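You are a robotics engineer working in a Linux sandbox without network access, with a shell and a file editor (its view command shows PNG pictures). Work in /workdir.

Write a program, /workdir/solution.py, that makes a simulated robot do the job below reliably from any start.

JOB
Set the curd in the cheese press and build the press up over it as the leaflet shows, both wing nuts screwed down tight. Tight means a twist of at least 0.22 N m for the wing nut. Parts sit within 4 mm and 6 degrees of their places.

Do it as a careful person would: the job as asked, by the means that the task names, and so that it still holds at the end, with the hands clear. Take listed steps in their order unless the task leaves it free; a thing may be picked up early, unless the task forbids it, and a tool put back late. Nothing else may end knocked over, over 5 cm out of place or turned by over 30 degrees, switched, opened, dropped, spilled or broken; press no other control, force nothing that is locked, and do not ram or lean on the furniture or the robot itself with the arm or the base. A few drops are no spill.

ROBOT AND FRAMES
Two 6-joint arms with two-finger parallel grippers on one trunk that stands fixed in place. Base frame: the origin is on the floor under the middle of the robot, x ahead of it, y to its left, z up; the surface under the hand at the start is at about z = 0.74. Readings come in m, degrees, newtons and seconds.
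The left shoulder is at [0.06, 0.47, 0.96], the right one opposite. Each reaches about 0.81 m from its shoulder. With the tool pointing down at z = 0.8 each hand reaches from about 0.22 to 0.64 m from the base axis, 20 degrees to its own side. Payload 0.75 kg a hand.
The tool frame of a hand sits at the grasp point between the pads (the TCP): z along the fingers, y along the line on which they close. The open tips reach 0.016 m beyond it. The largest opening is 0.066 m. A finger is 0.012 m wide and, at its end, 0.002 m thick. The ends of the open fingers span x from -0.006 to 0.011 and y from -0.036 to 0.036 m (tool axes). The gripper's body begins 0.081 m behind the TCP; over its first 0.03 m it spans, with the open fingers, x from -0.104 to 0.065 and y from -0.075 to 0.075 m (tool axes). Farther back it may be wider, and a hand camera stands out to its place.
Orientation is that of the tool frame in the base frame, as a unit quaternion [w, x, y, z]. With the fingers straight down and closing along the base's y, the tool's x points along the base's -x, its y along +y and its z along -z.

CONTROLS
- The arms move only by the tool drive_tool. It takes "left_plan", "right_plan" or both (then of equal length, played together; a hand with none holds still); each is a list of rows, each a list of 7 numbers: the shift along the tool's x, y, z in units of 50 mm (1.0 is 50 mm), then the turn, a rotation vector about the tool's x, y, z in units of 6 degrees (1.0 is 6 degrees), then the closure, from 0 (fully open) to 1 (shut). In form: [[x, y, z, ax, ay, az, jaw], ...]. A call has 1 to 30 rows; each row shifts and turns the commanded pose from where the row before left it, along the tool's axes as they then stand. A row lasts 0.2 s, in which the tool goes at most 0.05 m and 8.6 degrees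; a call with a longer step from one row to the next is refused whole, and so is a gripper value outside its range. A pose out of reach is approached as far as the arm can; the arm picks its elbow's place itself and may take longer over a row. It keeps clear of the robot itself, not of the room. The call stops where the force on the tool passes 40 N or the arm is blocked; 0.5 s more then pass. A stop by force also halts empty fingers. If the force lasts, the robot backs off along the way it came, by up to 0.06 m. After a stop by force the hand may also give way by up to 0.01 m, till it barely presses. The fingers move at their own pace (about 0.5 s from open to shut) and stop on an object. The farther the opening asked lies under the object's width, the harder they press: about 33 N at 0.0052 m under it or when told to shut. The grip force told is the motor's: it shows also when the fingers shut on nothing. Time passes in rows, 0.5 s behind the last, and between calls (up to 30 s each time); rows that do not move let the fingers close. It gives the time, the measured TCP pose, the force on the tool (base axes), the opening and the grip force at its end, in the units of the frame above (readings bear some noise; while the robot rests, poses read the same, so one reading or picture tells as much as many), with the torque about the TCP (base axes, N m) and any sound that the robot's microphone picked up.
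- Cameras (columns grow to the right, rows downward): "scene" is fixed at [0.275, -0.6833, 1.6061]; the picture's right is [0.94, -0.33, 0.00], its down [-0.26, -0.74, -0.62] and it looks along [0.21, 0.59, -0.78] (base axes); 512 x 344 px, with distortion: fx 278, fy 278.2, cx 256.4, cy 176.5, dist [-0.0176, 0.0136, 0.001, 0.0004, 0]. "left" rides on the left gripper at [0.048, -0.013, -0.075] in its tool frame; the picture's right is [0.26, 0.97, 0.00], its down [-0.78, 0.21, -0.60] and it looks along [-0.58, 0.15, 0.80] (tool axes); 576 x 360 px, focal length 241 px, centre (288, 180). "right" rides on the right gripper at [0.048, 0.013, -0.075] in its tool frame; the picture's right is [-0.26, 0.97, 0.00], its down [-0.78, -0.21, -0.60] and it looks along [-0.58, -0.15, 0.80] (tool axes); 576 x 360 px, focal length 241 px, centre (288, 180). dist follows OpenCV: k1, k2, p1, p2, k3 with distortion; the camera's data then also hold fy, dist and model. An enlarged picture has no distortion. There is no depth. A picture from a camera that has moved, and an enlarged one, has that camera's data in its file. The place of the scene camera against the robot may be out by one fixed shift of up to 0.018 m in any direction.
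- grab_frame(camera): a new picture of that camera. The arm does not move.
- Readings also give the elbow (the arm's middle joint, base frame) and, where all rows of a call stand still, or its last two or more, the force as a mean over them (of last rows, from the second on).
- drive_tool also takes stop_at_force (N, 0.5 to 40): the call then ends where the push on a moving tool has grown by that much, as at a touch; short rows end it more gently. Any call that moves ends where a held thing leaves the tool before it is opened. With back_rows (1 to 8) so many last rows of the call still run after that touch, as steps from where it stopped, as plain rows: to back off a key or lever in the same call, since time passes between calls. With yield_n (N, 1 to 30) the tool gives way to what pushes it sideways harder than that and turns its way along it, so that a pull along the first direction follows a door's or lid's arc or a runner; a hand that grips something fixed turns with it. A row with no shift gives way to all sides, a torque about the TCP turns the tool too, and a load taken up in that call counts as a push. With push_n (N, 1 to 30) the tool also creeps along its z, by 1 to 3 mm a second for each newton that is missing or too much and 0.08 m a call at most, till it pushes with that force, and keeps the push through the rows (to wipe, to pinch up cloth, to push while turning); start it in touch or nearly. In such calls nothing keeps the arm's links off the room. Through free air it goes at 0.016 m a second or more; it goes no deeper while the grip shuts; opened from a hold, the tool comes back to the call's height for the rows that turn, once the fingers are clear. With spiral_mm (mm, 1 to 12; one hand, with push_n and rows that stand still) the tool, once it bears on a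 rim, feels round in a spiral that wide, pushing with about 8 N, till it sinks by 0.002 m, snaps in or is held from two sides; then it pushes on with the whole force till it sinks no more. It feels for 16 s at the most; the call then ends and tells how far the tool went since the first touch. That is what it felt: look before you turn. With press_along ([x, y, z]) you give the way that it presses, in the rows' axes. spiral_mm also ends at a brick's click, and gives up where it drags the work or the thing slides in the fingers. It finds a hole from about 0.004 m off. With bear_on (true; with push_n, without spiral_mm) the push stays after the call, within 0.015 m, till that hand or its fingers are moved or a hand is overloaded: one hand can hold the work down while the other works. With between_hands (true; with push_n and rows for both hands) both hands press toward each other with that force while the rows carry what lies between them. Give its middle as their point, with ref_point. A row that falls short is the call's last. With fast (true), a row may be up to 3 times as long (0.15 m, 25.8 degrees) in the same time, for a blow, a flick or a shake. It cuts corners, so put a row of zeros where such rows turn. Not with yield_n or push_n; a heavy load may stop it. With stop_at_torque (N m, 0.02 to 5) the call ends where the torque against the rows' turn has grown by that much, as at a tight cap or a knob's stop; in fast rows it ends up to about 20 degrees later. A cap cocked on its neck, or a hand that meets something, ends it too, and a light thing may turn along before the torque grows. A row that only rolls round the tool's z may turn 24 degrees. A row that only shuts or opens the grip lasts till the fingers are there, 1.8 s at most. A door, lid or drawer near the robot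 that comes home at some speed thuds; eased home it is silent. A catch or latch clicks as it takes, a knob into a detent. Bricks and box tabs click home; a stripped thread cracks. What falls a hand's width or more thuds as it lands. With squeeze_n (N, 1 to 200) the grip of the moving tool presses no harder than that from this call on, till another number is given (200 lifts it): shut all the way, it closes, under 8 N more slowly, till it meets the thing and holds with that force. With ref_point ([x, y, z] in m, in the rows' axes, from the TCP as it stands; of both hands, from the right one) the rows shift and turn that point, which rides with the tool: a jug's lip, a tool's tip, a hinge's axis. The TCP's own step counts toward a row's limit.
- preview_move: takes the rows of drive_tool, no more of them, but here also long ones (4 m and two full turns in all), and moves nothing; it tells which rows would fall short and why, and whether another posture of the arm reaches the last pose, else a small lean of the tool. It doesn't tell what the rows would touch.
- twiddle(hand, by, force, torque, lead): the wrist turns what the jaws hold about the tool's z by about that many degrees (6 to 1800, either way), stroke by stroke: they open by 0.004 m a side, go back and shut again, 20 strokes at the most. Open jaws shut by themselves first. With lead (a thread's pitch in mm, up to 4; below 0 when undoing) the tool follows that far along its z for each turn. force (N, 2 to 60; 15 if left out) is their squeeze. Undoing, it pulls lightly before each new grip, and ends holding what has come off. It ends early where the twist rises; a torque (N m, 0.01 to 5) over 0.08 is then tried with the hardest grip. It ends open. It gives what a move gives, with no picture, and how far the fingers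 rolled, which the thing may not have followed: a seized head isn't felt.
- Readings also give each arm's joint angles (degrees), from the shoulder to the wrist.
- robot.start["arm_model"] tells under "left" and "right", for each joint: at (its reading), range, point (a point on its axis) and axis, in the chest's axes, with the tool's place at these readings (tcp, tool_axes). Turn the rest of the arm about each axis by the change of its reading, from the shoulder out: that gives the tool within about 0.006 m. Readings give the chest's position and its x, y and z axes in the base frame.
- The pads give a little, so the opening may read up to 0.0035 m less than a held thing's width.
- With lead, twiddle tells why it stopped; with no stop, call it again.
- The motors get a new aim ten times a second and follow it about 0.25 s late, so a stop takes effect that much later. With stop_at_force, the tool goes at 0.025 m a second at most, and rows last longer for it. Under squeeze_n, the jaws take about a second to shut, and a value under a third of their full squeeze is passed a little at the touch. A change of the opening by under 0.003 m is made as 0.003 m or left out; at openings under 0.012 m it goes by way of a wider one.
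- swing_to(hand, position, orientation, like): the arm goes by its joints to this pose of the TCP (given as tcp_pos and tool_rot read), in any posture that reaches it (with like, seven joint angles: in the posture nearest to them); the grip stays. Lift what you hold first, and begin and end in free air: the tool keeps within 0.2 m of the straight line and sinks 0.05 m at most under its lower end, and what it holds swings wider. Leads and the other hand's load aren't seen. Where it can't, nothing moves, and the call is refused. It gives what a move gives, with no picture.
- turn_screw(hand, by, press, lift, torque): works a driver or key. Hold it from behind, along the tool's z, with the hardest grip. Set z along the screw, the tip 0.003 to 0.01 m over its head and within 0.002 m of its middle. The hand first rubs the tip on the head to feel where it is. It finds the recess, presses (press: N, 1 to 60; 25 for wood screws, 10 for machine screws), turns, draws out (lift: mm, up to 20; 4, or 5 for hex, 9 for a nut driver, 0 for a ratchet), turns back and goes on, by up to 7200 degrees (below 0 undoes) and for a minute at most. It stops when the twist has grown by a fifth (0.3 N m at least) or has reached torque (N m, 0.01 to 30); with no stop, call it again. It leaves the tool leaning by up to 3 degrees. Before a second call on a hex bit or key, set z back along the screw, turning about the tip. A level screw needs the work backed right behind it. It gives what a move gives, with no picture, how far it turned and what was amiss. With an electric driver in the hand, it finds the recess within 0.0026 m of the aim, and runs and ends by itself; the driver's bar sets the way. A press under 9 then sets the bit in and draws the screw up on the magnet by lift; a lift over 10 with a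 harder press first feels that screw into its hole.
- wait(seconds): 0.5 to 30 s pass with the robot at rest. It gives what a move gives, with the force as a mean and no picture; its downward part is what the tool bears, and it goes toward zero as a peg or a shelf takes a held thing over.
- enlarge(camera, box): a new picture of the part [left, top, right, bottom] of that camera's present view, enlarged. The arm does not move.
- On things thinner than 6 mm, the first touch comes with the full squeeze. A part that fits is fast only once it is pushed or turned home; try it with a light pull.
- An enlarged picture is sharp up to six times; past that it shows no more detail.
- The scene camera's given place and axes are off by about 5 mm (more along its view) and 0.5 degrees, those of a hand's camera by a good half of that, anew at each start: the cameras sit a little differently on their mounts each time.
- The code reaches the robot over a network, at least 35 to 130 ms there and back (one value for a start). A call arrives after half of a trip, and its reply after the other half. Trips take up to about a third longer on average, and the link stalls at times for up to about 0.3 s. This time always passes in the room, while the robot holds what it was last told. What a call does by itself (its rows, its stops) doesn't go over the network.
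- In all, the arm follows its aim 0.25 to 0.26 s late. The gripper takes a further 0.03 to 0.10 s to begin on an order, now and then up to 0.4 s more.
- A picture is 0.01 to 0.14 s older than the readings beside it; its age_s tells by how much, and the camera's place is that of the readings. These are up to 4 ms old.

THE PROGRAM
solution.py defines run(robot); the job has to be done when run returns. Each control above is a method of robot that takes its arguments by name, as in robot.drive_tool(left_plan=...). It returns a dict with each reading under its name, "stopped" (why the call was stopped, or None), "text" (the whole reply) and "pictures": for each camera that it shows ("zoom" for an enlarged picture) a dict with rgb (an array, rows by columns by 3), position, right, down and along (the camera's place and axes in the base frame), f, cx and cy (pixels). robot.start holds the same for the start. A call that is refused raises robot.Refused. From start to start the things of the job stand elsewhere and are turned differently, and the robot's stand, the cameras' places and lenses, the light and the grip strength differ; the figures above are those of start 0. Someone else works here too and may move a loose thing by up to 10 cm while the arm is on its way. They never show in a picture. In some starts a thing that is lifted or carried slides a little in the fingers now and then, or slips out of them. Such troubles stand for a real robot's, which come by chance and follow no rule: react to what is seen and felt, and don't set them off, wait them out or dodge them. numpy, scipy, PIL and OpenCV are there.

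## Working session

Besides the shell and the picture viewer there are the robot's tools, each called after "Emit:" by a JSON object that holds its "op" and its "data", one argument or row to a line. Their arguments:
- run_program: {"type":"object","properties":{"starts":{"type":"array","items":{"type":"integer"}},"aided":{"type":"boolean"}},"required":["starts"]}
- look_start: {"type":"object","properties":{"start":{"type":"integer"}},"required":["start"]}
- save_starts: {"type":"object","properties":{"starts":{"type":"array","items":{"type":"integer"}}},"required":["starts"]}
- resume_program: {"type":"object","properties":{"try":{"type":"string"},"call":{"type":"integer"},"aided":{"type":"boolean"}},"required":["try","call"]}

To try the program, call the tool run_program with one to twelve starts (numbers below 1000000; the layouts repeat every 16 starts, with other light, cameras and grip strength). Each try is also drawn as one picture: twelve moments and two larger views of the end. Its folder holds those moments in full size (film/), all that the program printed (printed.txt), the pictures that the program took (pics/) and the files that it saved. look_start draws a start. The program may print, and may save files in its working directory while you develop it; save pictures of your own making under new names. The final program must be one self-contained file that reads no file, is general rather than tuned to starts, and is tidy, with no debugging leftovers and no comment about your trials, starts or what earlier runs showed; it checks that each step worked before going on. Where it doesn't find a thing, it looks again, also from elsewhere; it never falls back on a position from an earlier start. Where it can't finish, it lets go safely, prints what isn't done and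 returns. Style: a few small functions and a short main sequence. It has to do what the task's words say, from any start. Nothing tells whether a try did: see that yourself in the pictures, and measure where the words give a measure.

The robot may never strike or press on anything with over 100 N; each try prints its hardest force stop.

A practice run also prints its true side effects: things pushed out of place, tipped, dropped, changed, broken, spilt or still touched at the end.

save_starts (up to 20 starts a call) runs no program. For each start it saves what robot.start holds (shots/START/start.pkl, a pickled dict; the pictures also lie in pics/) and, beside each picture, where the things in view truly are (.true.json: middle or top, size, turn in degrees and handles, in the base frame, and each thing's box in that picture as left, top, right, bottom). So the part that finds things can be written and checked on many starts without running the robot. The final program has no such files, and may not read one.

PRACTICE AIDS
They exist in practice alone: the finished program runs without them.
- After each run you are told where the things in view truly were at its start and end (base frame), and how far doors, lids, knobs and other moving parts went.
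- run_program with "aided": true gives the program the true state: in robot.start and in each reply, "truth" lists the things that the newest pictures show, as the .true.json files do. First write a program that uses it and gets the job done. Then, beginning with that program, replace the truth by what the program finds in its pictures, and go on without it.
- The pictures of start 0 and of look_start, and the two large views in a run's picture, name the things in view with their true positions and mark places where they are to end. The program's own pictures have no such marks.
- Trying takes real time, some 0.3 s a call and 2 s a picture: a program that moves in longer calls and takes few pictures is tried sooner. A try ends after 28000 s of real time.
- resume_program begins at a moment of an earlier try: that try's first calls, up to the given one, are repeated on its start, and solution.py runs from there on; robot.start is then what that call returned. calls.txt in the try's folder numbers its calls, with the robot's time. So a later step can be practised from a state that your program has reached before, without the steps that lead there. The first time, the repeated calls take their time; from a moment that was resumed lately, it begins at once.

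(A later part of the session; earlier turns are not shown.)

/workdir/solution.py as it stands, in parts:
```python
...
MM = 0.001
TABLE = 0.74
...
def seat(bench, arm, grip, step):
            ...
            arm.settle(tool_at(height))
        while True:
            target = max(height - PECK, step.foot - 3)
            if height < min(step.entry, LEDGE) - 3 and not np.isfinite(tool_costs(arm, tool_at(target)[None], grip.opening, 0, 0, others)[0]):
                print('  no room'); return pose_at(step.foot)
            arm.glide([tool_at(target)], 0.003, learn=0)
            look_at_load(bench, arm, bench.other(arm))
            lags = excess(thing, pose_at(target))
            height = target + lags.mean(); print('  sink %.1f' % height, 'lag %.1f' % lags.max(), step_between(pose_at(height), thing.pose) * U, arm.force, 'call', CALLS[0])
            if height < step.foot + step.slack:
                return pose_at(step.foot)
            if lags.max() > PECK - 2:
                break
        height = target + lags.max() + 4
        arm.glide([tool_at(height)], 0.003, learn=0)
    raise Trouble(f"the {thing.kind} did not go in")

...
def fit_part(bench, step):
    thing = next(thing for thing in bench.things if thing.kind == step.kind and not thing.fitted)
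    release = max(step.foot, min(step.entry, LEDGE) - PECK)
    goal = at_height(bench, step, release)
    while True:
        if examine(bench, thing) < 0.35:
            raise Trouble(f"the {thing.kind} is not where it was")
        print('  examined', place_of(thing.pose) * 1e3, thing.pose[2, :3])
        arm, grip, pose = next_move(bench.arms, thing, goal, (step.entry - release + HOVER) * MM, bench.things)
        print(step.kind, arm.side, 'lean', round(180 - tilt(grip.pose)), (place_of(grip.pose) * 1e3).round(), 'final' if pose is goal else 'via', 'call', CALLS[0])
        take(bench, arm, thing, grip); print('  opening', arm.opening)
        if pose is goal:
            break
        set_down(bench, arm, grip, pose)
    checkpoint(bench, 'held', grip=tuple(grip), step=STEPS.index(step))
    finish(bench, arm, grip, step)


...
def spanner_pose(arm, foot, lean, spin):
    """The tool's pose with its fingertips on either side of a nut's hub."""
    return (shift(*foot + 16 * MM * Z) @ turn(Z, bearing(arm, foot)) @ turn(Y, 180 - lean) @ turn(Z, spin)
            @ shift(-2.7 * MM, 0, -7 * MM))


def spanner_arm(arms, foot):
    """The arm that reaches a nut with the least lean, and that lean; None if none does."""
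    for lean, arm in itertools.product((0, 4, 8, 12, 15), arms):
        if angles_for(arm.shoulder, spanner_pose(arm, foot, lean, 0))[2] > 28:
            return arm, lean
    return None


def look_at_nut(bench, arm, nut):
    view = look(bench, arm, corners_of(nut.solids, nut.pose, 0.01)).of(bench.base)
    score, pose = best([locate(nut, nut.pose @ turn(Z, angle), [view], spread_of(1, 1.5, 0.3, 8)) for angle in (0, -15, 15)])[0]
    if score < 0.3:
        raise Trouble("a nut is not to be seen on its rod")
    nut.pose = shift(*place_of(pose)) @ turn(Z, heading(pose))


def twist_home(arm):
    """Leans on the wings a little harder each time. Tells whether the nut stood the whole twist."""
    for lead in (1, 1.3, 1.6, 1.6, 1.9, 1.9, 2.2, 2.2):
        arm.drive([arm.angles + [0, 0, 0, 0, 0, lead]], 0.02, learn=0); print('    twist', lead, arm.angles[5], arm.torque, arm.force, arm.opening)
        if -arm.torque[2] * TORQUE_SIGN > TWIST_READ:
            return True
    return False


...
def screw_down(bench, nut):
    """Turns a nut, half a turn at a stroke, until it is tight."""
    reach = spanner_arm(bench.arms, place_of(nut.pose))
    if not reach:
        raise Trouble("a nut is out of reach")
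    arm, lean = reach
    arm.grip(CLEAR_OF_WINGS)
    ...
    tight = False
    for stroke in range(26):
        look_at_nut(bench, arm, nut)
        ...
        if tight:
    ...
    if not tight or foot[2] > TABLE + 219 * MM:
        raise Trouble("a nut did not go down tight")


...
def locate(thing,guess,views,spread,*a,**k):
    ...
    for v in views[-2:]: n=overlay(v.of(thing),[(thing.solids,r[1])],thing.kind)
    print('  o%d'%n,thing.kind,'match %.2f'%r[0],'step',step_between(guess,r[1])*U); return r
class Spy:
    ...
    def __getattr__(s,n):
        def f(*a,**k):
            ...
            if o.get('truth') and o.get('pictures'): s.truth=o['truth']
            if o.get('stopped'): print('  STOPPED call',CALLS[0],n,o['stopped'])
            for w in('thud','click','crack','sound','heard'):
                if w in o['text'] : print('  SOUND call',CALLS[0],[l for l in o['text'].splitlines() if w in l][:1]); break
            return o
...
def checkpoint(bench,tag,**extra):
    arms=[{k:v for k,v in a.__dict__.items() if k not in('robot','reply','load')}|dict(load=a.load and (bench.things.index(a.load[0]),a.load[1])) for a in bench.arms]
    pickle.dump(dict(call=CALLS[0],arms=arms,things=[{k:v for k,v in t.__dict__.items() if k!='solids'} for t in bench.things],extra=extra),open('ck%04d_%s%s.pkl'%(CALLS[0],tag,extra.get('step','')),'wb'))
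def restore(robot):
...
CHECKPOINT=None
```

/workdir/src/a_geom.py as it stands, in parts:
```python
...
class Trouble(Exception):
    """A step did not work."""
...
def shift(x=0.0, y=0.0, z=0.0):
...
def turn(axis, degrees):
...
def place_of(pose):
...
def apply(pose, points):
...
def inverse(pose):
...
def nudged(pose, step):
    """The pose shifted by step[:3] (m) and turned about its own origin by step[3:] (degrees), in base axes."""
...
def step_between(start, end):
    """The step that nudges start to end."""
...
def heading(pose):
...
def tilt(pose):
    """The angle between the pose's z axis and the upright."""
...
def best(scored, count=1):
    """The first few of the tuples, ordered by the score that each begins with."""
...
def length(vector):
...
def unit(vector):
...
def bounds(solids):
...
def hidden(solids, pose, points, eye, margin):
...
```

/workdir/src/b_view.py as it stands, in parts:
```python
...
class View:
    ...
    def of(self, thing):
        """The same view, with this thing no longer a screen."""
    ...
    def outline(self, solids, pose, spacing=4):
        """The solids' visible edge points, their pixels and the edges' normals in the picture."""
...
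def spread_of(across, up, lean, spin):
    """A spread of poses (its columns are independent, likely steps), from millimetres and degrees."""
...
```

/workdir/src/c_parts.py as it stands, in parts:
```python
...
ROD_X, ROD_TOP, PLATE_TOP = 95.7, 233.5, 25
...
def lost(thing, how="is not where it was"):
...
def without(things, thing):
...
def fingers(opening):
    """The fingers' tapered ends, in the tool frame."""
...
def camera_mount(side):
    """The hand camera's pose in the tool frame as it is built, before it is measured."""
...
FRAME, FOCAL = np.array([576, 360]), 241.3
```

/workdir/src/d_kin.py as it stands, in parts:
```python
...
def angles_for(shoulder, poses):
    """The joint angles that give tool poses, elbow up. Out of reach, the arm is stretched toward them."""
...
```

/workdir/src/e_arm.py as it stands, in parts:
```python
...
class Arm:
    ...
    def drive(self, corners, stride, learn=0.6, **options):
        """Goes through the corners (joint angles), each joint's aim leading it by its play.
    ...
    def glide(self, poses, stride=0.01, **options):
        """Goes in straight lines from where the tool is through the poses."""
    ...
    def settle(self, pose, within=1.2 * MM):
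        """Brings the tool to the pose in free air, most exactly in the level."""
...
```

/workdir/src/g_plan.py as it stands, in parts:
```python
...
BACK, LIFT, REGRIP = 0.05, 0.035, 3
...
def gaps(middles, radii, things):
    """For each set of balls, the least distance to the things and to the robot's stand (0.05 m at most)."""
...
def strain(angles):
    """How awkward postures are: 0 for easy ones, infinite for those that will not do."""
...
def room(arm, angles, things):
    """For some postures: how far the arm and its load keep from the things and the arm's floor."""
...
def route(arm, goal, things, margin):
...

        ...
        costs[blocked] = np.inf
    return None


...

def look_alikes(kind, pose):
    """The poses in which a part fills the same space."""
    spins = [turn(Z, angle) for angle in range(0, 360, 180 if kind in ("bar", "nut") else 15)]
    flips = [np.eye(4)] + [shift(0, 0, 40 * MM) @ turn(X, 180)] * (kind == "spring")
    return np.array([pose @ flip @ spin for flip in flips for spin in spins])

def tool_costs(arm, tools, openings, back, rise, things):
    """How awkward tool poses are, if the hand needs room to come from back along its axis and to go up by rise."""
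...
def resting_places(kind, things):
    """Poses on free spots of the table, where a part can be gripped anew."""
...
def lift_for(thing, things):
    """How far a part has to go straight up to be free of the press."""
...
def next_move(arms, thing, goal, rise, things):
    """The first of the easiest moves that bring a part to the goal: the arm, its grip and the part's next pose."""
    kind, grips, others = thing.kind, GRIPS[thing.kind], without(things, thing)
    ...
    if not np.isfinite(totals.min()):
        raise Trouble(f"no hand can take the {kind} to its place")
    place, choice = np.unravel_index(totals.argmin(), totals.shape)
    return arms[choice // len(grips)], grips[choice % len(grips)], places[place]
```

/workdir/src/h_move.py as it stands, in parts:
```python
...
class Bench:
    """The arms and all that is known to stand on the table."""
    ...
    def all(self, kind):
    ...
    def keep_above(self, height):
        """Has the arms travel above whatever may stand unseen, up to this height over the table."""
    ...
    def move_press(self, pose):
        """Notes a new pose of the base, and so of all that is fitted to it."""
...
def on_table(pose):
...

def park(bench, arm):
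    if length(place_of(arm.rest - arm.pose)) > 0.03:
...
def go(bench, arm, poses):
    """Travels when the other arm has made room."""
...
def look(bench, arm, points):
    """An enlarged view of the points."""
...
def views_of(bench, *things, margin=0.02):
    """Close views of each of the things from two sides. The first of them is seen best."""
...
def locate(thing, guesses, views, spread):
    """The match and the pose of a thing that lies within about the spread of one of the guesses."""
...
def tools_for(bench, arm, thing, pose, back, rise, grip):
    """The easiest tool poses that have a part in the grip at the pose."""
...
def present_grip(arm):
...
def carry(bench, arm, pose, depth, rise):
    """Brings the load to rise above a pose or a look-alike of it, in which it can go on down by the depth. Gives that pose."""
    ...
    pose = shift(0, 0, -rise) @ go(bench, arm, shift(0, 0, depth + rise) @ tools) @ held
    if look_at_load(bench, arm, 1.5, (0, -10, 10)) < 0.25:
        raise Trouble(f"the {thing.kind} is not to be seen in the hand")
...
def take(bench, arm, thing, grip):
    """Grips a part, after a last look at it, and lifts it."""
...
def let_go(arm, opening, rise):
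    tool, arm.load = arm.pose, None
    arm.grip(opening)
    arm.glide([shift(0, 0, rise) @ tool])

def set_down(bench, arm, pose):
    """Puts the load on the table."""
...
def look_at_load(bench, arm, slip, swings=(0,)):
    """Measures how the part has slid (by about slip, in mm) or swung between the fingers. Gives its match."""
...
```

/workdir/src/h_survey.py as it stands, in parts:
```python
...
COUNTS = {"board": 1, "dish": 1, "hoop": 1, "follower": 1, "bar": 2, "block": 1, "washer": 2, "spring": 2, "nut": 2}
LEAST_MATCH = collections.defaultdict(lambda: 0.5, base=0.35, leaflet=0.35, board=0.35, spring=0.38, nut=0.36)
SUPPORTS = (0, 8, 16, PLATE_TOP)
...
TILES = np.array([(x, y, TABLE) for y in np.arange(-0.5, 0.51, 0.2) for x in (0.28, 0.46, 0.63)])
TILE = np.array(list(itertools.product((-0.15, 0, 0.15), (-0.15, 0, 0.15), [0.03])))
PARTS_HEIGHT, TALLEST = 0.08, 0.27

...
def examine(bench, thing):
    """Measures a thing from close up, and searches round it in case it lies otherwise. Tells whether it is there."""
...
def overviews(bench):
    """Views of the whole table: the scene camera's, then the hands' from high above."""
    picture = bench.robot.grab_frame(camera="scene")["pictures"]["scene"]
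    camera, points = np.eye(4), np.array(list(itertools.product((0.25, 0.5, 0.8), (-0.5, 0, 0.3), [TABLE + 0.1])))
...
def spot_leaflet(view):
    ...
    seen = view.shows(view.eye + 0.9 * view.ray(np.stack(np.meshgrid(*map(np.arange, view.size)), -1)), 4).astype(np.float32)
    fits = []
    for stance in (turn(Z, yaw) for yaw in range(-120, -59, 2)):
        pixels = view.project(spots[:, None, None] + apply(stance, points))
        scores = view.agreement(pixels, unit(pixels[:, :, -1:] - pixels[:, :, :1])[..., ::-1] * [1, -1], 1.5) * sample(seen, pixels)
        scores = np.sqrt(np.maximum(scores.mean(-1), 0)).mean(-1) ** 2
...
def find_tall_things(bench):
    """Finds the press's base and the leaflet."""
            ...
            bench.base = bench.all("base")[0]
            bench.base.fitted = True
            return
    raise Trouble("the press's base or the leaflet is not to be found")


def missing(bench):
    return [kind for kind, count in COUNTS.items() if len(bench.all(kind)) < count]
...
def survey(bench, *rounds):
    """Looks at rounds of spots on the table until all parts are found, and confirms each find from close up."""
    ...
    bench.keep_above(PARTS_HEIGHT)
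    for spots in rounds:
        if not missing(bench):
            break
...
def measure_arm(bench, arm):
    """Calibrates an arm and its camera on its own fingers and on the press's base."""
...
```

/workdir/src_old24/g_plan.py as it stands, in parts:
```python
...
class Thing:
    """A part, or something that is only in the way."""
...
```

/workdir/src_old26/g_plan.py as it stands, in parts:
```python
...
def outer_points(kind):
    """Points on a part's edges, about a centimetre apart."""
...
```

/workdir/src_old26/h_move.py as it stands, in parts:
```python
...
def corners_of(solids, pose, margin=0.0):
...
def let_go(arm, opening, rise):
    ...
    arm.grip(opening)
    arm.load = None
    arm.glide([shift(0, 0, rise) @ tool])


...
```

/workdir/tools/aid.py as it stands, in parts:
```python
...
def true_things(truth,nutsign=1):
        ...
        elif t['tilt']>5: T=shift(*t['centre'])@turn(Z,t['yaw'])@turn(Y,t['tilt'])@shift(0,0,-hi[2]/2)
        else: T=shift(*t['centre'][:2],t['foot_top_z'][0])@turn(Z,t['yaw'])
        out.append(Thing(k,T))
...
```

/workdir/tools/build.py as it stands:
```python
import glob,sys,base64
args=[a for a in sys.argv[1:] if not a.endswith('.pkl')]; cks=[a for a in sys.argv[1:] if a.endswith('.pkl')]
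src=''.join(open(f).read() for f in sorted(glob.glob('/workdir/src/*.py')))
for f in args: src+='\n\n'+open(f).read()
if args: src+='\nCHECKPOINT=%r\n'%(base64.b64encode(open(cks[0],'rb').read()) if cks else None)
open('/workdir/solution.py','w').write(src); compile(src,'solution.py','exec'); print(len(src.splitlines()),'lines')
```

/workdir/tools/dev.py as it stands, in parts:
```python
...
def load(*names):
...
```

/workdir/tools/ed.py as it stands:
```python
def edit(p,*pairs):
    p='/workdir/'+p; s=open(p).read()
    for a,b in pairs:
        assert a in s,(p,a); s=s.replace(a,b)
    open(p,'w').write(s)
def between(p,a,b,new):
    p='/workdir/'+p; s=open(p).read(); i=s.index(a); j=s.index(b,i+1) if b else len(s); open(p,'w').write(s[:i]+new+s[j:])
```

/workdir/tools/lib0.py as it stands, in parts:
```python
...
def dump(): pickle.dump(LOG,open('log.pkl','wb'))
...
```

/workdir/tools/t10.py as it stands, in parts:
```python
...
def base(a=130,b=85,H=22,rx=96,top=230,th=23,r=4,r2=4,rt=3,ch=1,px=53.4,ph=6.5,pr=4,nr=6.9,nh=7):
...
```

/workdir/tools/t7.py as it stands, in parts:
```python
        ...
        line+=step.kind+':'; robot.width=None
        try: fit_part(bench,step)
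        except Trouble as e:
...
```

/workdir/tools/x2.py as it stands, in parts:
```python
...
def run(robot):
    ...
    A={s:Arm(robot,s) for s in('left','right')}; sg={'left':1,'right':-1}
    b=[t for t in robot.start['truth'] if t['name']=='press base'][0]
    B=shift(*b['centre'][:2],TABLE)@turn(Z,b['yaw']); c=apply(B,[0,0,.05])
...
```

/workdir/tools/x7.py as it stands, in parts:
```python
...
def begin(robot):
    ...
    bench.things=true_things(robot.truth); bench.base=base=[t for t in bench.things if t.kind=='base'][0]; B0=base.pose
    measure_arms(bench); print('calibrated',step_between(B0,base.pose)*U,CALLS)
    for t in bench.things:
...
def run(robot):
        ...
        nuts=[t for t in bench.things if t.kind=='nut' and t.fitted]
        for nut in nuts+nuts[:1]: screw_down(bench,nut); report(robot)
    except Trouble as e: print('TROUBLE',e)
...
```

```bash
cd /workdir; cat > src/i_fit.py <<'E'


# ---------------------------------------------------------------- building the press

# A part's place on the base (mm): along the rods' line, the height of its foot, how much higher that may be,
# and the height at which it meets its guide. The rods thicken at the ledge, where parts may catch.
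Step = collections.namedtuple("Step", "kind x foot slack entry guide")
STEPS = [Step("dish", 0, 26, 3, 35, "base"), Step("hoop", 0, 30, 2.5, 35, "dish"), Step("follower", 0, 78, 4, 105, "hoop"),
         Step("block", 0, 92, 4, 110, "follower"), Step("bar", 0, 137, 8, ROD_TOP, "base"),
         *(Step("spring", x, 155, 8, ROD_TOP, "base") for x in (ROD_X, -ROD_X)), Step("bar", 0, 195, 6, ROD_TOP, "base"),
         *(Step("washer", x, 213, 6, ROD_TOP, "base") for x in (ROD_X, -ROD_X)),
         *(Step("nut", x, 223, 4, ROD_TOP, "base") for x in (ROD_X, -ROD_X))]
HOVER, PECK, LEDGE = 20, 7, 206
LEEWAY = np.array([1.5 * MM, 1.5 * MM, 0, 0, 0, 0.8])


def at_height(bench, step, height):
    """The part's pose on its way to its place, with its foot at the height (mm)."""
    spot = apply(bench.all(step.guide)[0].pose, step.x * MM * X)
    return shift(*spot[:2], TABLE + height * MM) @ turn(Z, heading(bench.base.pose))


def safely_in(step):
    """The height (mm) from which a part finds its place by itself."""
    return max(step.foot, min(step.entry, LEDGE) - PECK)


def foot_height(thing):
    """How high (mm) the highest point of an upright part's foot is."""
    low, high = bounds(thing.solids)
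    middle = (low + high) / 2
    return (apply(thing.pose, middle)[2] - middle[2] + length(thing.pose[2, :2] * high[:2]) - TABLE) / MM


def peepholes(bench, arm, points):
    """Tool poses near the present one from which the camera looks down on the points past the load, the best first."""
    (thing, held), across = arm.load, (0, -0.02, 0.02, -0.04, 0.04, -0.07, 0.07)
    poses = np.array([shift(*by) @ arm.pose for by in itertools.product(across, across, (0, 0.02, 0.045))])
    angles = angles_for(arm.shoulder, poses)
    costs = 0.2 * strain(angles) + np.where(room(arm, angles, bench.things) > 0.01, 0, np.inf)
    costs += 6 * length(poses[:, :3, 3] - place_of(arm.pose))
    for index, pose in enumerate(poses):
        camera = pose @ camera_mount(arm.side)
        eye, local = place_of(camera), apply(inverse(camera), points)
        seen = (abs(FOCAL * local[:, :2]) < 0.45 * FRAME * local[:, 2:]).all(1)
        seen &= ~hidden(thing.solids, pose @ held, points, eye, 3 * MM) & ~hidden(fingers(arm.opening), pose, points, eye, 3 * MM)
        costs[index] -= 3 * seen.mean() + unit(eye - points.mean(0))[2]
    return poses[np.argsort(costs)[:min(np.isfinite(costs).sum(), 3)]]


def find_mouth(bench, arm, step):
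    """Brings the load over its guide and looks at that. Gives the part's pose where it is to meet the guide."""
    thing, guide = arm.load[0], bench.all(step.guide)[0]
    mouth = carry(bench, arm, at_height(bench, step, step.entry), (step.entry - safely_in(step)) * MM, HOVER * MM)
    points = apply(guide.pose, outer_points(guide.kind))
    points = points[gaps(points[:, None], 0, [Thing(thing.kind, mouth)]) < 0.022]
    points = points[gaps(points[:, None], 0, without(without(bench.things, guide), thing)) > 0]
    go(bench, arm, peepholes(bench, arm, points))
    view = look(bench, arm, np.r_[points + 8 * MM, points - 8 * MM])
    score, pose = locate(guide, [guide.pose], [view], spread_of(2, 0.5, 0.01, 0.01 if step.x else 0.3))
    if score < 0.25:
        raise Trouble(f"the {guide.kind} is not where it was")
    mouth = pose @ inverse(guide.pose) @ mouth
    go(bench, arm, [shift(0, 0, HOVER * MM) @ mouth @ inverse(arm.load[1])])
    look_at_load(bench, arm, 1)
    return mouth


def seat(bench, arm, step, mouth):
    """Works the load down its guide, pecking where it catches, as far as the hand has room."""
    def tool_at(height):
        return nudged(shift(0, 0, (height - step.entry) * MM) @ mouth, lead + stray) @ inverse(arm.load[1])

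    thing, lead, height = arm.load[0], np.zeros(6), step.entry + 4
    for peck in range(30):
        stray = CHANCE.normal(0, min(0.07 * peck, 0.6) * LEEWAY)
        if height > step.entry:
            arm.settle(tool_at(height))
        else:
            arm.glide([tool_at(height)], 0.003, learn=0)
        target = height
        while height < target + PECK - 2:
            target = max(min(height, step.entry) - PECK, step.foot - 3)
            if height < safely_in(step) + 3 and np.isinf(tool_costs(arm, tool_at(target)[None], present_grip(arm).opening, 0, 0, without(bench.things, thing))):
                return
            if not arm.glide([tool_at(target)], 0.003, learn=0):
                raise Trouble(f"the {thing.kind} is stuck")
            look_at_load(bench, arm, 0.5)
            height, off = foot_height(thing), step_between(mouth, thing.pose) * (LEEWAY > 0)
            if height < step.foot + step.slack + 0.1 * peck:
                return
            if height < step.entry - 4:
                mouth = nudged(mouth, off - np.clip(off, -LEEWAY, LEEWAY))
        lead, height = np.clip(lead - 0.4 * (off - stray), -LEEWAY, LEEWAY), height + 4
    raise Trouble(f"the {thing.kind} did not go in")


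def sight_on_press(bench, thing, guesses):
    """Measures the press anew, and a part on it."""
    views, before = views_of(bench, thing, bench.base), bench.base.pose
    score, pose = locate(bench.base, [before], views[::2], spread_of(3, 1, 0.01, 1.5))
    if score < 0.25:
        raise Trouble("the base is not where it was")
    score, seen = locate(thing, pose @ inverse(before) @ guesses, views[1::2], spread_of(1.5, 2, 2, 6))
    bench.move_press(pose)
    if score < 0.3:
        raise lost(thing, "is not to be seen on the press")
    thing.pose = on_table(pose) @ inverse(pose) @ seen


def check_seat(bench, thing, step):
    """Makes sure that a part that has been let go sits in its place."""
    heights = np.r_[np.arange(step.foot, foot_height(thing) + 5, 8), foot_height(thing)]
    over = at_height(bench, step, 0) @ turn(Z, heading(thing.pose) - heading(bench.base.pose))
    thing.pose = shift(0, 0, step.foot * MM) @ over
    sight_on_press(bench, thing, np.array([shift(0, 0, height * MM) @ over for height in heights]))
    off = place_of(thing.pose - at_height(bench, step, step.foot))
    if foot_height(thing) > step.foot + step.slack + 0.5 or length(off[:2]) > 4 * MM:
        raise Trouble(f"the {thing.kind} does not sit in its place")
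    thing.pose = shift(*off[:2], step.foot * MM) @ at_height(bench, step, 0) @ turn(Z, heading(thing.pose) - heading(bench.base.pose))
    thing.fitted = True


def plan_step(bench, step):
    """The part to take for a step, the arm and the grip for it, and where to put it first; None if into its place."""
    goal, across = at_height(bench, step, safely_in(step)), at_height(bench, step._replace(x=-step.x), safely_in(step))
    loose = [thing for thing in bench.all(step.kind) if not thing.fitted]
    for thing in sorted(loose, key=lambda thing: length(place_of(thing.pose - goal)) - 0.9 * length(place_of(thing.pose - across))):
        move = next_move(bench.arms, thing, goal, (step.entry - safely_in(step) + HOVER) * MM, bench.things)
        if move:
            return thing, *move
    raise Trouble(f"no hand can take a {step.kind} to its place")


def fit_part(bench, step):
    """Takes a part to its place on the press, by way of the table if the grip has to change."""
    for _ in range(5):
        thing, arm, grip, stopover = plan_step(bench, step)
        take(bench, arm, thing, grip)
        if stopover is None:
            mouth = find_mouth(bench, arm, step)
            try:
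                seat(bench, arm, step, mouth)
            except Trouble:
                if arm.load:
                    raise
            thing.lost = False
            let_go(arm, grip.opening, max(step.entry + HOVER - foot_height(thing), HOVER) * MM)
            return check_seat(bench, thing, step)
        set_down(bench, arm, stopover)
        if not examine(bench, thing):
            raise lost(thing)
    raise Trouble(f"the {step.kind} does not come to lie so that it can be taken to its place")
E
cat > src/j_nuts.py <<'E'


# ---------------------------------------------------------------- screwing the nuts down

# The half-open fingers push the wings round like a pin spanner. The twist read includes up to 0.2 N m of friction.
SPANNER, CLEAR_OF_WINGS, WING_LEAD, STROKE_END, TWIST_READ = 0.024, 0.056, 31, 120, 0.7


def bearing(arm, point):
    x, y, _ = point - arm.shoulder
    return math.degrees(math.atan2(y, x))


def spanner_pose(arm, foot, lean, spin):
    """The tool's pose with its fingertips on either side of a nut's hub."""
    return (shift(*foot + 16 * MM * Z) @ turn(Z, bearing(arm, foot)) @ turn(Y, 180 - lean) @ turn(Z, spin)
            @ shift(-2.7 * MM, 0, -7 * MM))


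def spanner_arm(arms, foot):
    """The arm that reaches a nut with the least lean, and that lean; None if none does."""
    for lean, arm in itertools.product((0, 4, 8, 12, 15), arms):
        if angles_for(arm.shoulder, spanner_pose(arm, foot, lean, 0))[2] > 28:
            return arm, lean
    return None


def look_at_nut(bench, arm, nut):
    view = look(bench, arm, corners_of(nut, 0.01)).of(bench.base)
    score, pose = locate(nut, [nut.pose @ turn(Z, angle) for angle in (0, -15, 15)], [view], spread_of(1, 1.5, 0.3, 8))
    if score < 0.3:
        raise Trouble("a nut is not to be seen on its rod")
    nut.pose = shift(*place_of(pose)) @ turn(Z, heading(pose))


def twist_home(arm):
    """Leans on the wings a little harder each time. Tells whether the nut stood the whole twist."""
    for lead in (1, 1.3, 1.6, 1.6, 1.9, 1.9, 2.2, 2.2):
        arm.drive([arm.angles + [0, 0, 0, 0, 0, lead]], 0.02, learn=0)
        if arm.torque[2] > TWIST_READ:
            return True
    return False


def stroke(arm, nut, lean):
    """Turns a nut by up to half a turn. Tells whether it has come tight."""
    foot = place_of(nut.pose)
    start = (bearing(arm, foot) - heading(nut.pose) - 70 + 160) % 180 - 160
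    poses = np.array([spanner_pose(arm, foot, lean, spin) for spin in np.linspace(start, STROKE_END, 16)])
    arm.drive(angles_for(arm.shoulder, poses[:1]), 0.03)
    arm.settle(poses[0], 1.2 * MM)
    arm.grip(SPANNER)
    tight = not arm.glide(poses[1:], learn=0, stop_at_torque=0.15) and twist_home(arm)
    nut.pose = shift(*foot) @ turn(Z, bearing(arm, foot) - arm.angles[5] - WING_LEAD)
    arm.drive([arm.angles - [0, 0, 0, 0, 0, 12]], 0.02, learn=0)
    arm.grip(CLEAR_OF_WINGS)
    return tight


def screw_down(bench, nut):
    """Turns a nut until it is tight."""
    sight_on_press(bench, nut, np.array([nut.pose @ turn(Z, angle) for angle in range(0, 180, 20)]))
    reach = spanner_arm(bench.arms, place_of(nut.pose))
    if not reach:
        raise Trouble("a nut is out of reach")
    arm, lean = reach
    arm.grip(CLEAR_OF_WINGS)
    go(bench, arm, [shift(0, 0, 0.03) @ spanner_pose(arm, place_of(nut.pose), lean, spin) for spin in (0, -90, 90)])
    look_at_nut(bench, arm, nut)
    for _ in range(30):
        tight = stroke(arm, nut, lean)
        look_at_nut(bench, arm, nut)
        if tight and foot_height(nut) < 219:
            return raise_hand(arm, LIFT)
    raise Trouble("a nut did not go down tight")
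E
cat > src/z_main.py <<'E'


# ---------------------------------------------------------------- the job

def put_aside(bench, arm):
    """Frees a hand: what it holds goes onto the table, and it withdraws."""
    if arm.load:
        thing = arm.load[0]
        raise_hand(arm, lift_for(thing, bench.things))
        for pose in resting_places(thing.kind, without(bench.things, thing)):
            if len(tools_for(bench, arm, thing, pose, 0, LIFT, present_grip(arm))):
                set_down(bench, arm, pose)
                thing.lost = not examine(bench, thing)
                return
        raise Trouble(f"there is no room to put the {thing.kind} down")
    if length(place_of(arm.rest - arm.pose)) > 0.03:
        raise_hand(arm, max(min(TABLE + TALLEST + 0.04 - place_of(arm.pose)[2], 0.1), 0))


def recover(bench):
    """Frees the hands, measures the press again and looks for the parts that have gone astray, nearby first."""
    for arm in bench.arms:
        put_aside(bench, arm)
    spots = [place_of(thing.pose) * [1, 1, 0] + TABLE * Z for thing in bench.things if thing.lost and not thing.fitted]
    bench.things = [thing for thing in bench.things if thing.fitted or not thing.lost]
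    bench.keep_above(PARTS_HEIGHT)
    if not examine(bench, bench.base):
        raise Trouble("the base is not where it was")
    nearby = [tile for tile in TILES if any(length(tile - spot) < 0.2 for spot in spots)]
    survey(bench, 2 * spots, nearby, TILES, TILES)


def persist(bench, action, *arguments):
    """Does something, and after each mishap takes stock and tries again."""
    for attempt in range(ATTEMPTS):
        try:
            if attempt:
                recover(bench)
            return action(bench, *arguments)
        except Trouble:
            if attempt == ATTEMPTS - 1:
                raise


def take_stock(bench):
    """Measures the arms and finds everything on the table."""
    bench.keep_above(TALLEST)
    for arm in bench.arms:
        raise_hand(arm, max(TABLE + TALLEST + 0.05 - place_of(arm.pose)[2], 0))
    for arm in bench.arms:
        park(bench, arm)
    find_tall_things(bench)
    bench.keep_above(PARTS_HEIGHT)
    for arm in bench.arms:
        measure_arm(bench, arm)
    measure_leaflet(bench)
    persist(bench, survey, TILES, TILES)


def run(robot):
    bench, doing = Bench(robot), "finding the parts"
    try:
        take_stock(bench)
        for step in STEPS:
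            doing = f"fitting a {step.kind}"
            persist(bench, fit_part, step)
        doing = "screwing the nuts down"
        for nut in 2 * bench.all("nut"):
            persist(bench, screw_down, nut)
    except (Trouble, robot.Refused) as trouble:
        print(f"Not done from {doing} on: {trouble}.")
    for arm in bench.arms:
        try:
            put_aside(bench, arm)
            park(bench, arm)
        except (Trouble, robot.Refused) as trouble:
            print(f"The {arm.side} hand could not withdraw: {trouble}.")
E
cd tools; python3 - <<'E'
from ed import *
edit('src/g_plan.py',
('''    spins = [turn(Z, angle) for angle in range(0, 360, 180 if kind in ("bar", "nut") else 15)]''',
 '''    fixed = kind == "bar" or kind == "nut" and pose[2, 3] < TABLE + 0.19
    spins = [turn(Z, angle) for angle in range(0, 360, 180 if fixed else 15)]'''),
('''    """The poses in which a part fills the same space."""''','''    """The poses in which a part fills the same space. On its way down a rod, a nut may be turned any way."""'''),
('''    """The first of the easiest moves that bring a part to the goal: the arm, its grip and the part's next pose."""''',
 '''    """The first of the easiest moves that bring a part to the goal: the arm, its grip and the stopover, if there is one."""'''),
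('''        raise Trouble(f"no hand can take the {kind} to its place")
''','''        return None
'''),
('grips[choice % len(grips)], places[place]','grips[choice % len(grips)], places[place] if place else None'),
('''def look_alikes''','''SPRING_FLIP = shift(0, 0, 40 * MM) @ turn(X, 180)


def look_alikes'''),
('[np.eye(4)] + [shift(0, 0, 40 * MM) @ turn(X, 180)] * (kind == "spring")','[np.eye(4)] + [SPRING_FLIP] * (kind == "spring")'),
)
edit('src/h_move.py',
('''    if look_at_load(bench, arm, 1.5, (0, -10, 10)) < 0.25:''','''    if pose[2, 2] < -0.9:
        pose, thing.pose, arm.load = pose @ SPRING_FLIP, thing.pose @ SPRING_FLIP, (thing, held @ SPRING_FLIP)
    if look_at_load(bench, arm, 1.5, (0, -10, 10)) < 0.25:'''),
('''def park(bench, arm):''','''def raise_hand(arm, rise):
    arm.drive(angles_for(arm.shoulder, np.array([shift(0, 0, part) @ arm.pose for part in np.linspace(0, rise, 6)[1:]])), 0.02)


def park(bench, arm):'''),
('''    tool, arm.load = arm.pose, None
    arm.grip(opening)
    arm.glide([shift(0, 0, rise) @ tool])''','''    arm.load = None
    arm.grip(opening)
    raise_hand(arm, rise)'''),
)
edit('src/h_survey.py',
('base=0.35, leaflet=0.35','base=0.35, leaflet=0.33'),
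('PARTS_HEIGHT, TALLEST = 0.08, 0.27','PARTS_HEIGHT, TALLEST, ATTEMPTS = 0.08, 0.27, 8'),
('''    fits = []
    for stance in (turn''','''    fits, blur = [], 0.005 * view.focal / length(view.eye - spots.mean(0))
    for stance in (turn'''),
('* [1, -1], 1.5) * sample','* [1, -1], blur) * sample'),
('''def missing(bench):''','''def measure_leaflet(bench):
    """Measures the leaflet from close up. Till then it is taken to stand somewhat nearer than it seemed."""
    leaflet = bench.all("leaflet")[0]
    views = [view.of(leaflet) for view in views_of(bench, leaflet, margin=0.06)]
    score, pose = best(map(spot_leaflet, views))[0]
    if score > LEAST_MATCH["leaflet"] and length(place_of(pose - leaflet.pose)) < 0.1:
        leaflet.pose = on_table(locate(leaflet, [pose], views, spread_of(5, 0.1, 0.01, 1))[1])


def missing(bench):'''),
('''            bench.base.fitted = True
''','''            bench.base.fitted = True
            bench.all("leaflet")[0].pose[0, 3] -= 0.025
'''),
)
E
cat > dbg.py <<'E'
# development only: logs by wrapping
import pickle,time,os,traceback
np.set_printoptions(precision=2,suppress=True,linewidth=200)
N=[0]; U=np.array([1e3,1e3,1e3,1,1,1]); CALLS=[0]; LAST={}; G=globals()
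_print=print
def print(*a):
    with open('log.txt','a') as f: _print(*a,file=f)
def overlay(view,items,name):
    im=np.clip(view.colours,0,255).astype(np.uint8).copy()
    for k,(solids,pose) in enumerate(items):
        for u in view.outline(solids,pose,5)[1]:
            x,y=int(round(u[0])),int(round(u[1]))
            if 0<=y<im.shape[0] and 0<=x<im.shape[1]: im[y,x]=[(0,255,0),(255,0,255),(0,255,255)][k%3]
    N[0]+=1; cv2.imwrite('o%04d_%s.jpg'%(N[0],name),im[:,:,::-1],[1,88]); return N[0]
def wrap(f):
    inner=G[f.__name__[1:]]; G[f.__name__[1:]]=lambda *a,**k:f(inner,*a,**k)
QUIET=[0]
@wrap
def _locate(f,thing,guesses,views,spread):
    r=f(thing,guesses,views,spread)
    if not QUIET[0]:
        for v in views[-2:]: n=overlay(v.of(thing),[(thing.solids,r[1])],thing.kind)
        print('  o%d'%n,thing.kind,'match %.2f'%r[0],'step',step_between(guesses[0],r[1])*U,'call',CALLS[0])
    return r
@wrap
def _pick_out(f,mosaic,kind,things,count):
    QUIET[0]+=1; r=f(mosaic,kind,things,count); QUIET[0]-=1
    print('  o0 picked',kind,['%.2f(%.0f,%.0f,%.0f)'%(s,*(place_of(t.pose)-TABLE*Z)*1e3) for s,t in r[:5]]); return r
@wrap
def _examine(f,bench,thing):
    p=thing.pose; r=f(bench,thing); print('  examined',thing.kind,r,where(thing),'moved',(place_of(thing.pose-p)*1e3).round(),'call',CALLS[0]); return r
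def where(t): return '%s tilt %.0f yaw %.0f'%(((place_of(t.pose)-TABLE*Z)*1e3).round(),tilt(t.pose),heading(t.pose))
@wrap
def _plan_step(f,bench,step):
    t,arm,g,stop=r=f(bench,step); print('PLAN',step.kind,where(t),arm.side,'lean',round(180-tilt(g.pose)),(place_of(g.pose)*1e3).round(),'final' if stop is None else 'via %s'%place_of(stop),'call',CALLS[0]); return r
@wrap
def _look_at_load(f,bench,arm,slip,swings=(0,)):
    s=f(bench,arm,slip,swings)
    if slip==.5: t=arm.load[0]; print('  sink %.1f'%foot_height(t),(step_between(LAST['mouth'],t.pose)*U)[[0,1,3,4,5]],'F',arm.force,'m %.2f'%s,'o%d'%N[0],'call',CALLS[0])
    return s
@wrap
def _find_mouth(f,bench,arm,step):
    m=LAST['mouth']=f(bench,arm,step); print('  mouth',place_of(m-at_height(bench,step,step.entry))*1e3,'q',arm.angles.round()); checkpoint(bench,'mouth',step=STEPS.index(step),mouth=m); return m
@wrap
def _check_seat(f,bench,thing,step):
    try: f(bench,thing,step)
    finally: report(bench.robot)
@wrap
def _sight_on_press(f,bench,thing,guesses):
    f(bench,thing,guesses); print('  sighted',thing.kind,'foot %.1f'%foot_height(thing),(apply(inverse(bench.base.pose),place_of(thing.pose))*1e3).round(1),'tilt %.1f'%tilt(thing.pose),'o%d'%N[0])
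@wrap
def _persist(f,bench,action,*a):
    if action is G['fit_part']: checkpoint(bench,'step',step=STEPS.index(a[0]))
    if action is G['screw_down']: checkpoint(bench,'step',step=12)
    return f(bench,action,*a)
@wrap
def _stroke(f,arm,nut,lean):
    h=heading(nut.pose); z=foot_height(nut); r=f(arm,nut,lean); print('  stroke',arm.side,lean,'from z %.1f yaw %.0f'%(z,h),r,'F',arm.force,'call',CALLS[0]); return r
@wrap
def _twist_home(f,arm):
    q=arm.angles[5]; r=f(arm); print('  twist',r,arm.torque,'went %.1f'%(arm.angles[5]-q)); return r
@wrap
def _measure_arm(f,bench,arm):
    f(bench,arm); print('calibrated',arm.side,len(arm.sightings),where(bench.base),arm.flaws[:6],'call',CALLS[0])
@wrap
def _find_tall_things(f,bench):
    f(bench); print('tall',[(t.kind,where(t)) for t in bench.things],'call',CALLS[0])
@wrap
def _survey(f,bench,*r):
    try: f(bench,*r)
    finally: compare(bench)
def compare(bench):
    T=bench.robot.truth
    if not T: return print('SURVEY',[(t.kind,where(t)) for t in bench.things if not t.fitted])
    b=[u for u in T if 'base' in u['name']]; d=(np.array(b[0]['centre'])-place_of(bench.base.pose))*[1,1,0] if b else 0; out=[]
    for t in bench.things:
        c=apply(t.pose,np.mean(bounds(t.solids),0))+d; e=[length((c-u['centre'])[:2])*1e3 for u in T if u['name'].split()[-1]==t.kind]
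        if not t.fitted: out.append('%s %s'%(t.kind,'%.0f'%min(e) if e else '?'))
    print('SURVEY errors',', '.join(out),'call',CALLS[0],'t %.0f'%(time.time()-T0))
T0=time.time()
_init=Trouble.__init__
def _new(s,*a): _init(s,*a); print('TROUBLE',*a,'call',CALLS[0],'in',[f.name for f in traceback.extract_stack()[:-1] if f.name[0] not in '_<'][-4:])
Trouble.__init__=_new
class Spy:
    def __init__(s,r): s.r=r; s.start=r.start; s.Refused=r.Refused; s.truth=r.start.get('truth')
    def __getattr__(s,n):
        def f(*a,**k):
            CALLS[0]+=1; o=getattr(s.r,n)(*a,**k); LAST['reply']=o
            if o.get('truth') and n=='grab_frame': s.truth=o['truth']
            if o.get('stopped'): print('  STOPPED call',CALLS[0],o['stopped'][:90])
            for w in('thud','click','crack','sound','heard'):
                if w in o['text'] : print('  SOUND call',CALLS[0],[l for l in o['text'].splitlines() if w in l][:1]); break
            return o
        return f
def report(robot,base_name='press base'):
    if not robot.truth: return
    robot.grab_frame(camera='scene'); T=robot.truth; b=[t for t in T if t['name']==base_name]
    if not b: return
    b=b[0]; B=shift(*b['centre'][:2],TABLE)@turn(Z,b['yaw'])
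    on=sorted([t for t in T if t is not b and (abs(apply(inverse(B),t['centre'])[:2])<[.13,.085]).all()],key=lambda t:t['foot_top_z'][0])
    print('  TRUTH',b['centre'][:2],b['yaw'],*['%s%s/%s'%(t['name'].split()[-1],(apply(inverse(B),[*t['centre'][:2],t['foot_top_z'][0]])*1e3).round().astype(int).tolist(),t['tilt']) for t in on[-3:]],'t %.0f'%(time.time()-T0))
def checkpoint(bench,tag,**extra):
    arms=[{k:v for k,v in a.__dict__.items() if k not in('robot','reply','load')}|dict(load=a.load and (bench.things.index(a.load[0]),a.load[1])) for a in bench.arms]
    pickle.dump(dict(call=CALLS[0],arms=arms,things=[{k:v for k,v in t.__dict__.items() if k!='solids'} for t in bench.things],extra=extra),open('ck%04d_%s%s.pkl'%(CALLS[0],tag,extra.get('step','')),'wb'))
def restore(bench,c):
    CALLS[0]=c['call']
    for d in c['things']: t=Thing(d['kind'],d['pose']); t.__dict__.update(d); bench.things.append(t)
    bench.base=bench.all('base')[0]
    for a,d in zip(bench.arms,c['arms']): a.__dict__.update(d); a.load=d['load'] and (bench.things[d['load'][0]],d['load'][1])
    return c['extra']
@wrap
def _take_stock(f,bench):
    if not CHECKPOINT: return f(bench)
    import base64; k=restore(bench,pickle.loads(base64.b64decode(CHECKPOINT)))['step']; LAST['skip']=STEPS[:k]
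@wrap
def _fit_part(f,bench,step):
    if step not in LAST.get('skip',()): f(bench,step)
@wrap
def _run(f,robot):
    robot=Spy(robot)
    try: f(robot)
    except Exception: print(traceback.format_exc()); raise
    report(robot); print('END',CALLS,'t %.0f'%(time.time()-T0))
E
cat > lg.sh <<'E'
#!/bin/bash
# lg.sh RUN [FROM] [HIDE]: log from the first line that matches, without overlays
f=/workdir/runs/$1/log.txt
awk "/${2:-.}/{f=1} f" $f | grep -v -E "${3:-^  o[0-9]+ }" | sed -e 's/drive_tool stopped//' -e 's/  */ /g' | cut -c1-230
E
cd ..; python3 tools/build.py tools/dbg.py
cat tools/t7.py
```

```text
1677 lines
from fake import *
load(); exec(open('aid.py').read())
U=np.array([1e3,1e3,1e3,1,1,1]); CALLS=[0]; ERROR=lambda a:np.eye(4); checkpoint=lambda *a,**k:None
class V:
    def __init__(s): s.screens=[]; s.camera=np.eye(4)
examine=lambda *a:1
Arm.view=lambda s,p=None:V(); locate=lambda solids,guess,*a,**k:(1,guess)
_p=print; _take=take
def take(bench,arm,t,grip):
    global line
    line+='%s%d '%(arm.side[0].upper(),round(180-tilt(grip.pose))); og=arm.grip
    def gr(o,**k): robot.width=grip.width-.001 if o==0 else None; og(o,**k)
    arm.grip=gr; _take(bench,arm,t,grip); del arm.grip
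for n in map(int,sys.argv[1:]):
    robot=Fake(n,globals()); bench=Bench(robot); t0=time.time(); line=f'{n}: '; print=lambda *a,**k:None
    play=lambda a:np.zeros(6)
    for arm in bench.arms:
        arm.drive([angles_for(arm.shoulder,shift(0,0,max(0,1.06-arm.pose[2,3]))@arm.pose)],.03); park(bench,arm)
    bench.things=true_things(truth(n)); bench.base=base=[t for t in bench.things if t.kind=='base'][0]
    for step in STEPS:
        c=[t for t in bench.things if t.kind==step.kind and not t.fitted]
        if not c: continue
        line+=step.kind+':'; robot.width=None
        try: fit_part(bench,step)
        except Trouble as e:
            line+='X(%s) '%str(e)[-12:]; c[0].fitted=True; c[0].pose=at_height(bench,step,step.foot)
            for arm in bench.arms: arm.load=None; arm.__dict__.pop('grip',None)
    _p(line,robot.calls,robot.rows,round(time.time()-t0),flush=True)
```

```bash
cd /workdir/tools; python3 - <<'E'
from ed import *
edit('src/h_survey.py',('''    for spots in rounds:
        if not missing(bench):''','''    for spots in filter(len, rounds):
        if not missing(bench):'''))
E
cd ..; python3 tools/build.py tools/dbg.py; python3 -m pyflakes solution.py 2>&1 | head
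```

```text
1677 lines
python3.13: No module named pyflakes
```

Emit:
{"op": "run_program", "data": {
  "starts": [3,5,6,1],
  "aided": true
}}

```text
start 3: the program ran to its end; ended at 204 s after 72 calls; force stops 0; side effects: none; picture: runs/028_start3/film.png
truly, at the start (base frame, m): press base middle [0.393, 0.031, 0.857], turned -93.0 degrees; whey dish middle [0.28, 0.263, 0.752], turned -91.0 degrees; curd hoop middle [0.58, 0.236, 0.777], turned 161.0 degrees; round follower middle [0.522, 0.427, 0.756], turned 103.0 degrees; pusher block middle [0.325, 0.443, 0.762], turned 125.0 degrees; cross bar middle [0.269, -0.268, 0.749], turned -86.0 degrees; coil spring middle [0.579, -0.141, 0.76], turned -81.0 degrees; coil spring middle [0.232, 0.04, 0.76], turned 133.0 degrees; cross bar middle [0.351, -0.269, 0.749], turned -96.0 degrees; brass washer middle [0.487, -0.249, 0.757], turned -90.0 degrees; brass washer middle [0.487, -0.304, 0.757], turned -90.0 degrees; wing nut middle [0.529, -0.194, 0.748], turned 144.0 degrees; wing nut middle [0.568, -0.353, 0.748], turned 42.0 degrees; press parts board middle [0.463, -0.228, 0.751], turned -90.0 degrees; leaflet middle [0.73, -0.301, 0.873], turned -88.0 degrees
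truly, at the end (base frame, m): press base middle [0.393, 0.031, 0.857], turned -93.0 degrees; whey dish middle [0.28, 0.263, 0.752], turned -91.0 degrees; curd hoop middle [0.58, 0.236, 0.777], turned 161.0 degrees; round follower middle [0.522, 0.427, 0.756], turned 103.0 degrees; pusher block middle [0.325, 0.443, 0.762], turned 125.0 degrees; cross bar middle [0.269, -0.268, 0.749], turned -86.0 degrees; coil spring middle [0.579, -0.141, 0.76], turned -81.0 degrees; coil spring middle [0.232, 0.04, 0.76], turned 133.0 degrees; cross bar middle [0.351, -0.269, 0.749], turned -96.0 degrees; brass washer middle [0.487, -0.249, 0.757], turned -90.0 degrees; brass washer middle [0.487, -0.304, 0.757], turned -90.0 degrees; wing nut middle [0.529, -0.194, 0.748], turned 144.0 degrees; wing nut middle [0.568, -0.353, 0.748], turned 42.0 degrees

start 5: the program ran to its end; ended at 1529 s after 875 calls; force stops 0; side effects: none; picture: runs/028_start5/film.png
truly, at the start (base frame, m): press base middle [0.424, 0.018, 0.857], turned -88.0 degrees; whey dish middle [0.303, 0.245, 0.752], turned -90.0 degrees; curd hoop middle [0.554, 0.229, 0.777], turned -97.0 degrees; round follower middle [0.508, 0.378, 0.756], turned 179.0 degrees; pusher block middle [0.303, 0.407, 0.762], turned -141.0 degrees; cross bar middle [0.249, -0.256, 0.749], turned 110.0 degrees; coil spring middle [0.24, 0.002, 0.76], turned 114.0 degrees; coil spring middle [0.551, -0.268, 0.76], turned 60.0 degrees; cross bar middle [0.353, -0.301, 0.749], turned -88.0 degrees; brass washer middle [0.49, -0.305, 0.757], turned -90.0 degrees; brass washer middle [0.49, -0.36, 0.757], turned -90.0 degrees; wing nut middle [0.512, -0.189, 0.756], turned -140.0 degrees; wing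 nut middle [0.549, -0.407, 0.748], turned -112.0 degrees; press parts board middle [0.465, -0.285, 0.751], turned -90.0 degrees; leaflet middle [0.711, -0.237, 0.873], turned -82.0 degrees
truly, at the end (base frame, m): press base middle [0.424, 0.018, 0.857], turned -88.0 degrees; whey dish middle [0.425, 0.019, 0.778], turned 18.0 degrees; curd hoop middle [0.425, 0.017, 0.807], turned -109.0 degrees; round follower middle [0.426, 0.017, 0.834], turned 135.0 degrees; pusher block middle [0.426, 0.018, 0.854], turned -68.0 degrees; cross bar middle [0.423, 0.017, 0.886], turned 92.0 degrees; coil spring middle [0.42, 0.113, 0.915], turned 123.0 degrees; coil spring middle [0.551, -0.268, 0.76], turned 60.0 degrees; cross bar middle [0.353, -0.301, 0.749], turned -88.0 degrees; brass washer middle [0.49, -0.305, 0.757], turned -90.0 degrees; brass washer middle [0.49, -0.36, 0.757], turned -90.0 degrees; wing nut middle [0.512, -0.189, 0.756], turned -140.0 degrees; wing nut middle [0.549, -0.407, 0.748], turned -112.0 degrees

start 6: the program ran to its end; ended at 1471 s after 678 calls; force stops 0; side effects: none; picture: runs/028_start6/film.png
truly, at the start (base frame, m): press base middle [0.422, -0.016, 0.857], turned -88.0 degrees; whey dish middle [0.301, 0.243, 0.752], turned -82.0 degrees; curd hoop middle [0.521, 0.227, 0.777], turned -126.0 degrees; round follower middle [0.55, 0.373, 0.756], turned 162.0 degrees; pusher block middle [0.283, 0.508, 0.762], turned 166.0 degrees; cross bar middle [0.255, -0.059, 0.749], turned 113.0 degrees; coil spring middle [0.419, -0.379, 0.768], turned -97.0 degrees; cross bar middle [0.329, -0.317, 0.749], turned -79.0 degrees; brass washer middle [0.49, -0.305, 0.757], turned -90.0 degrees;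 brass washer middle [0.49, -0.36, 0.757], turned -90.0 degrees; wing nut middle [0.532, -0.43, 0.748], turned -46.0 degrees; wing nut middle [0.549, -0.254, 0.748], turned 102.0 degrees; press parts board middle [0.465, -0.285, 0.751], turned -90.0 degrees; leaflet middle [0.741, -0.27, 0.873], turned -87.0 degrees
truly, at the end (base frame, m): press base middle [0.422, -0.016, 0.857], turned -88.0 degrees; whey dish middle [0.422, -0.015, 0.778], turned 29.0 degrees; curd hoop middle [0.422, -0.014, 0.807], turned -21.0 degrees; round follower middle [0.423, -0.014, 0.834], turned 117.0 degrees; pusher block middle [0.423, -0.013, 0.854], turned 26.0 degrees; cross bar middle [0.423, -0.016, 0.886], turned 92.0 degrees; coil spring middle [0.419, -0.379, 0.768], turned -97.0 degrees; coil spring middle [0.417, 0.079, 0.915], turned 115.0 degrees; cross bar middle [0.329, -0.317, 0.749], turned -79.0 degrees; brass washer middle [0.49, -0.305, 0.757], turned -90.0 degrees; brass washer middle [0.49, -0.36, 0.757], turned -90.0 degrees; wing nut middle [0.532, -0.43, 0.748], turned -46.0 degrees; wing nut middle [0.549, -0.254, 0.748], turned 102.0 degrees

start 1: the program ran to its end; ended at 3046 s after 1751 calls; force stops 0; side effects: none; picture: runs/028_start1/film.png
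truly, at the start (base frame, m): press base middle [0.392, -0.069, 0.857], turned -86.0 degrees; whey dish middle [0.271, 0.181, 0.752], turned -89.0 degrees; curd hoop middle [0.587, 0.068, 0.777], turned 99.0 degrees; round follower middle [0.373, 0.335, 0.756], turned -43.0 degrees; pusher block middle [0.231, 0.355, 0.762], turned -173.0 degrees; cross bar middle [0.224, -0.275, 0.749], turned -93.0 degrees; coil spring middle [0.541, -0.06, 0.76], turned -9.0 degrees; coil spring middle [0.524, -0.023, 0.76], turned 0.0 degrees; cross bar middle [0.284, -0.36, 0.749], turned -89.0 degrees; brass washer middle [0.449, -0.36, 0.757], turned -84.0 degrees; brass washer middle [0.454, -0.415, 0.757], turned -84.0 degrees; wing nut middle [0.42, -0.496, 0.748], turned -109.0 degrees; wing nut middle [0.381, -0.299, 0.756], turned 10.0 degrees; press parts board middle [0.422, -0.343, 0.751], turned -84.0 degrees; leaflet middle [0.69, -0.277, 0.873], turned -87.0 degrees
truly, at the end (base frame, m): press base middle [0.392, -0.069, 0.857], turned -86.0 degrees; whey dish middle [0.394, -0.069, 0.778], turned 37.0 degrees; curd hoop middle [0.394, -0.068, 0.807], turned 134.0 degrees; round follower middle [0.395, -0.069, 0.834], turned 172.0 degrees; pusher block middle [0.396, -0.07, 0.854], turned -80.0 degrees; cross bar middle [0.391, -0.068, 0.944], turned -86.0 degrees; coil spring middle [0.385, 0.027, 0.915], turned -4.0 degrees; cross bar middle [0.392, -0.068, 0.886], turned -86.0 degrees; brass washer middle [0.385, 0.027, 0.954], turned 174.0 degrees; brass washer middle [0.398, -0.163, 0.954], turned 26.0 degrees; wing nut middle [0.524, -0.482, 0.748], turned 0.0 degrees; wing nut middle [0.385, 0.026, 0.973], turned 168.0 degrees
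```

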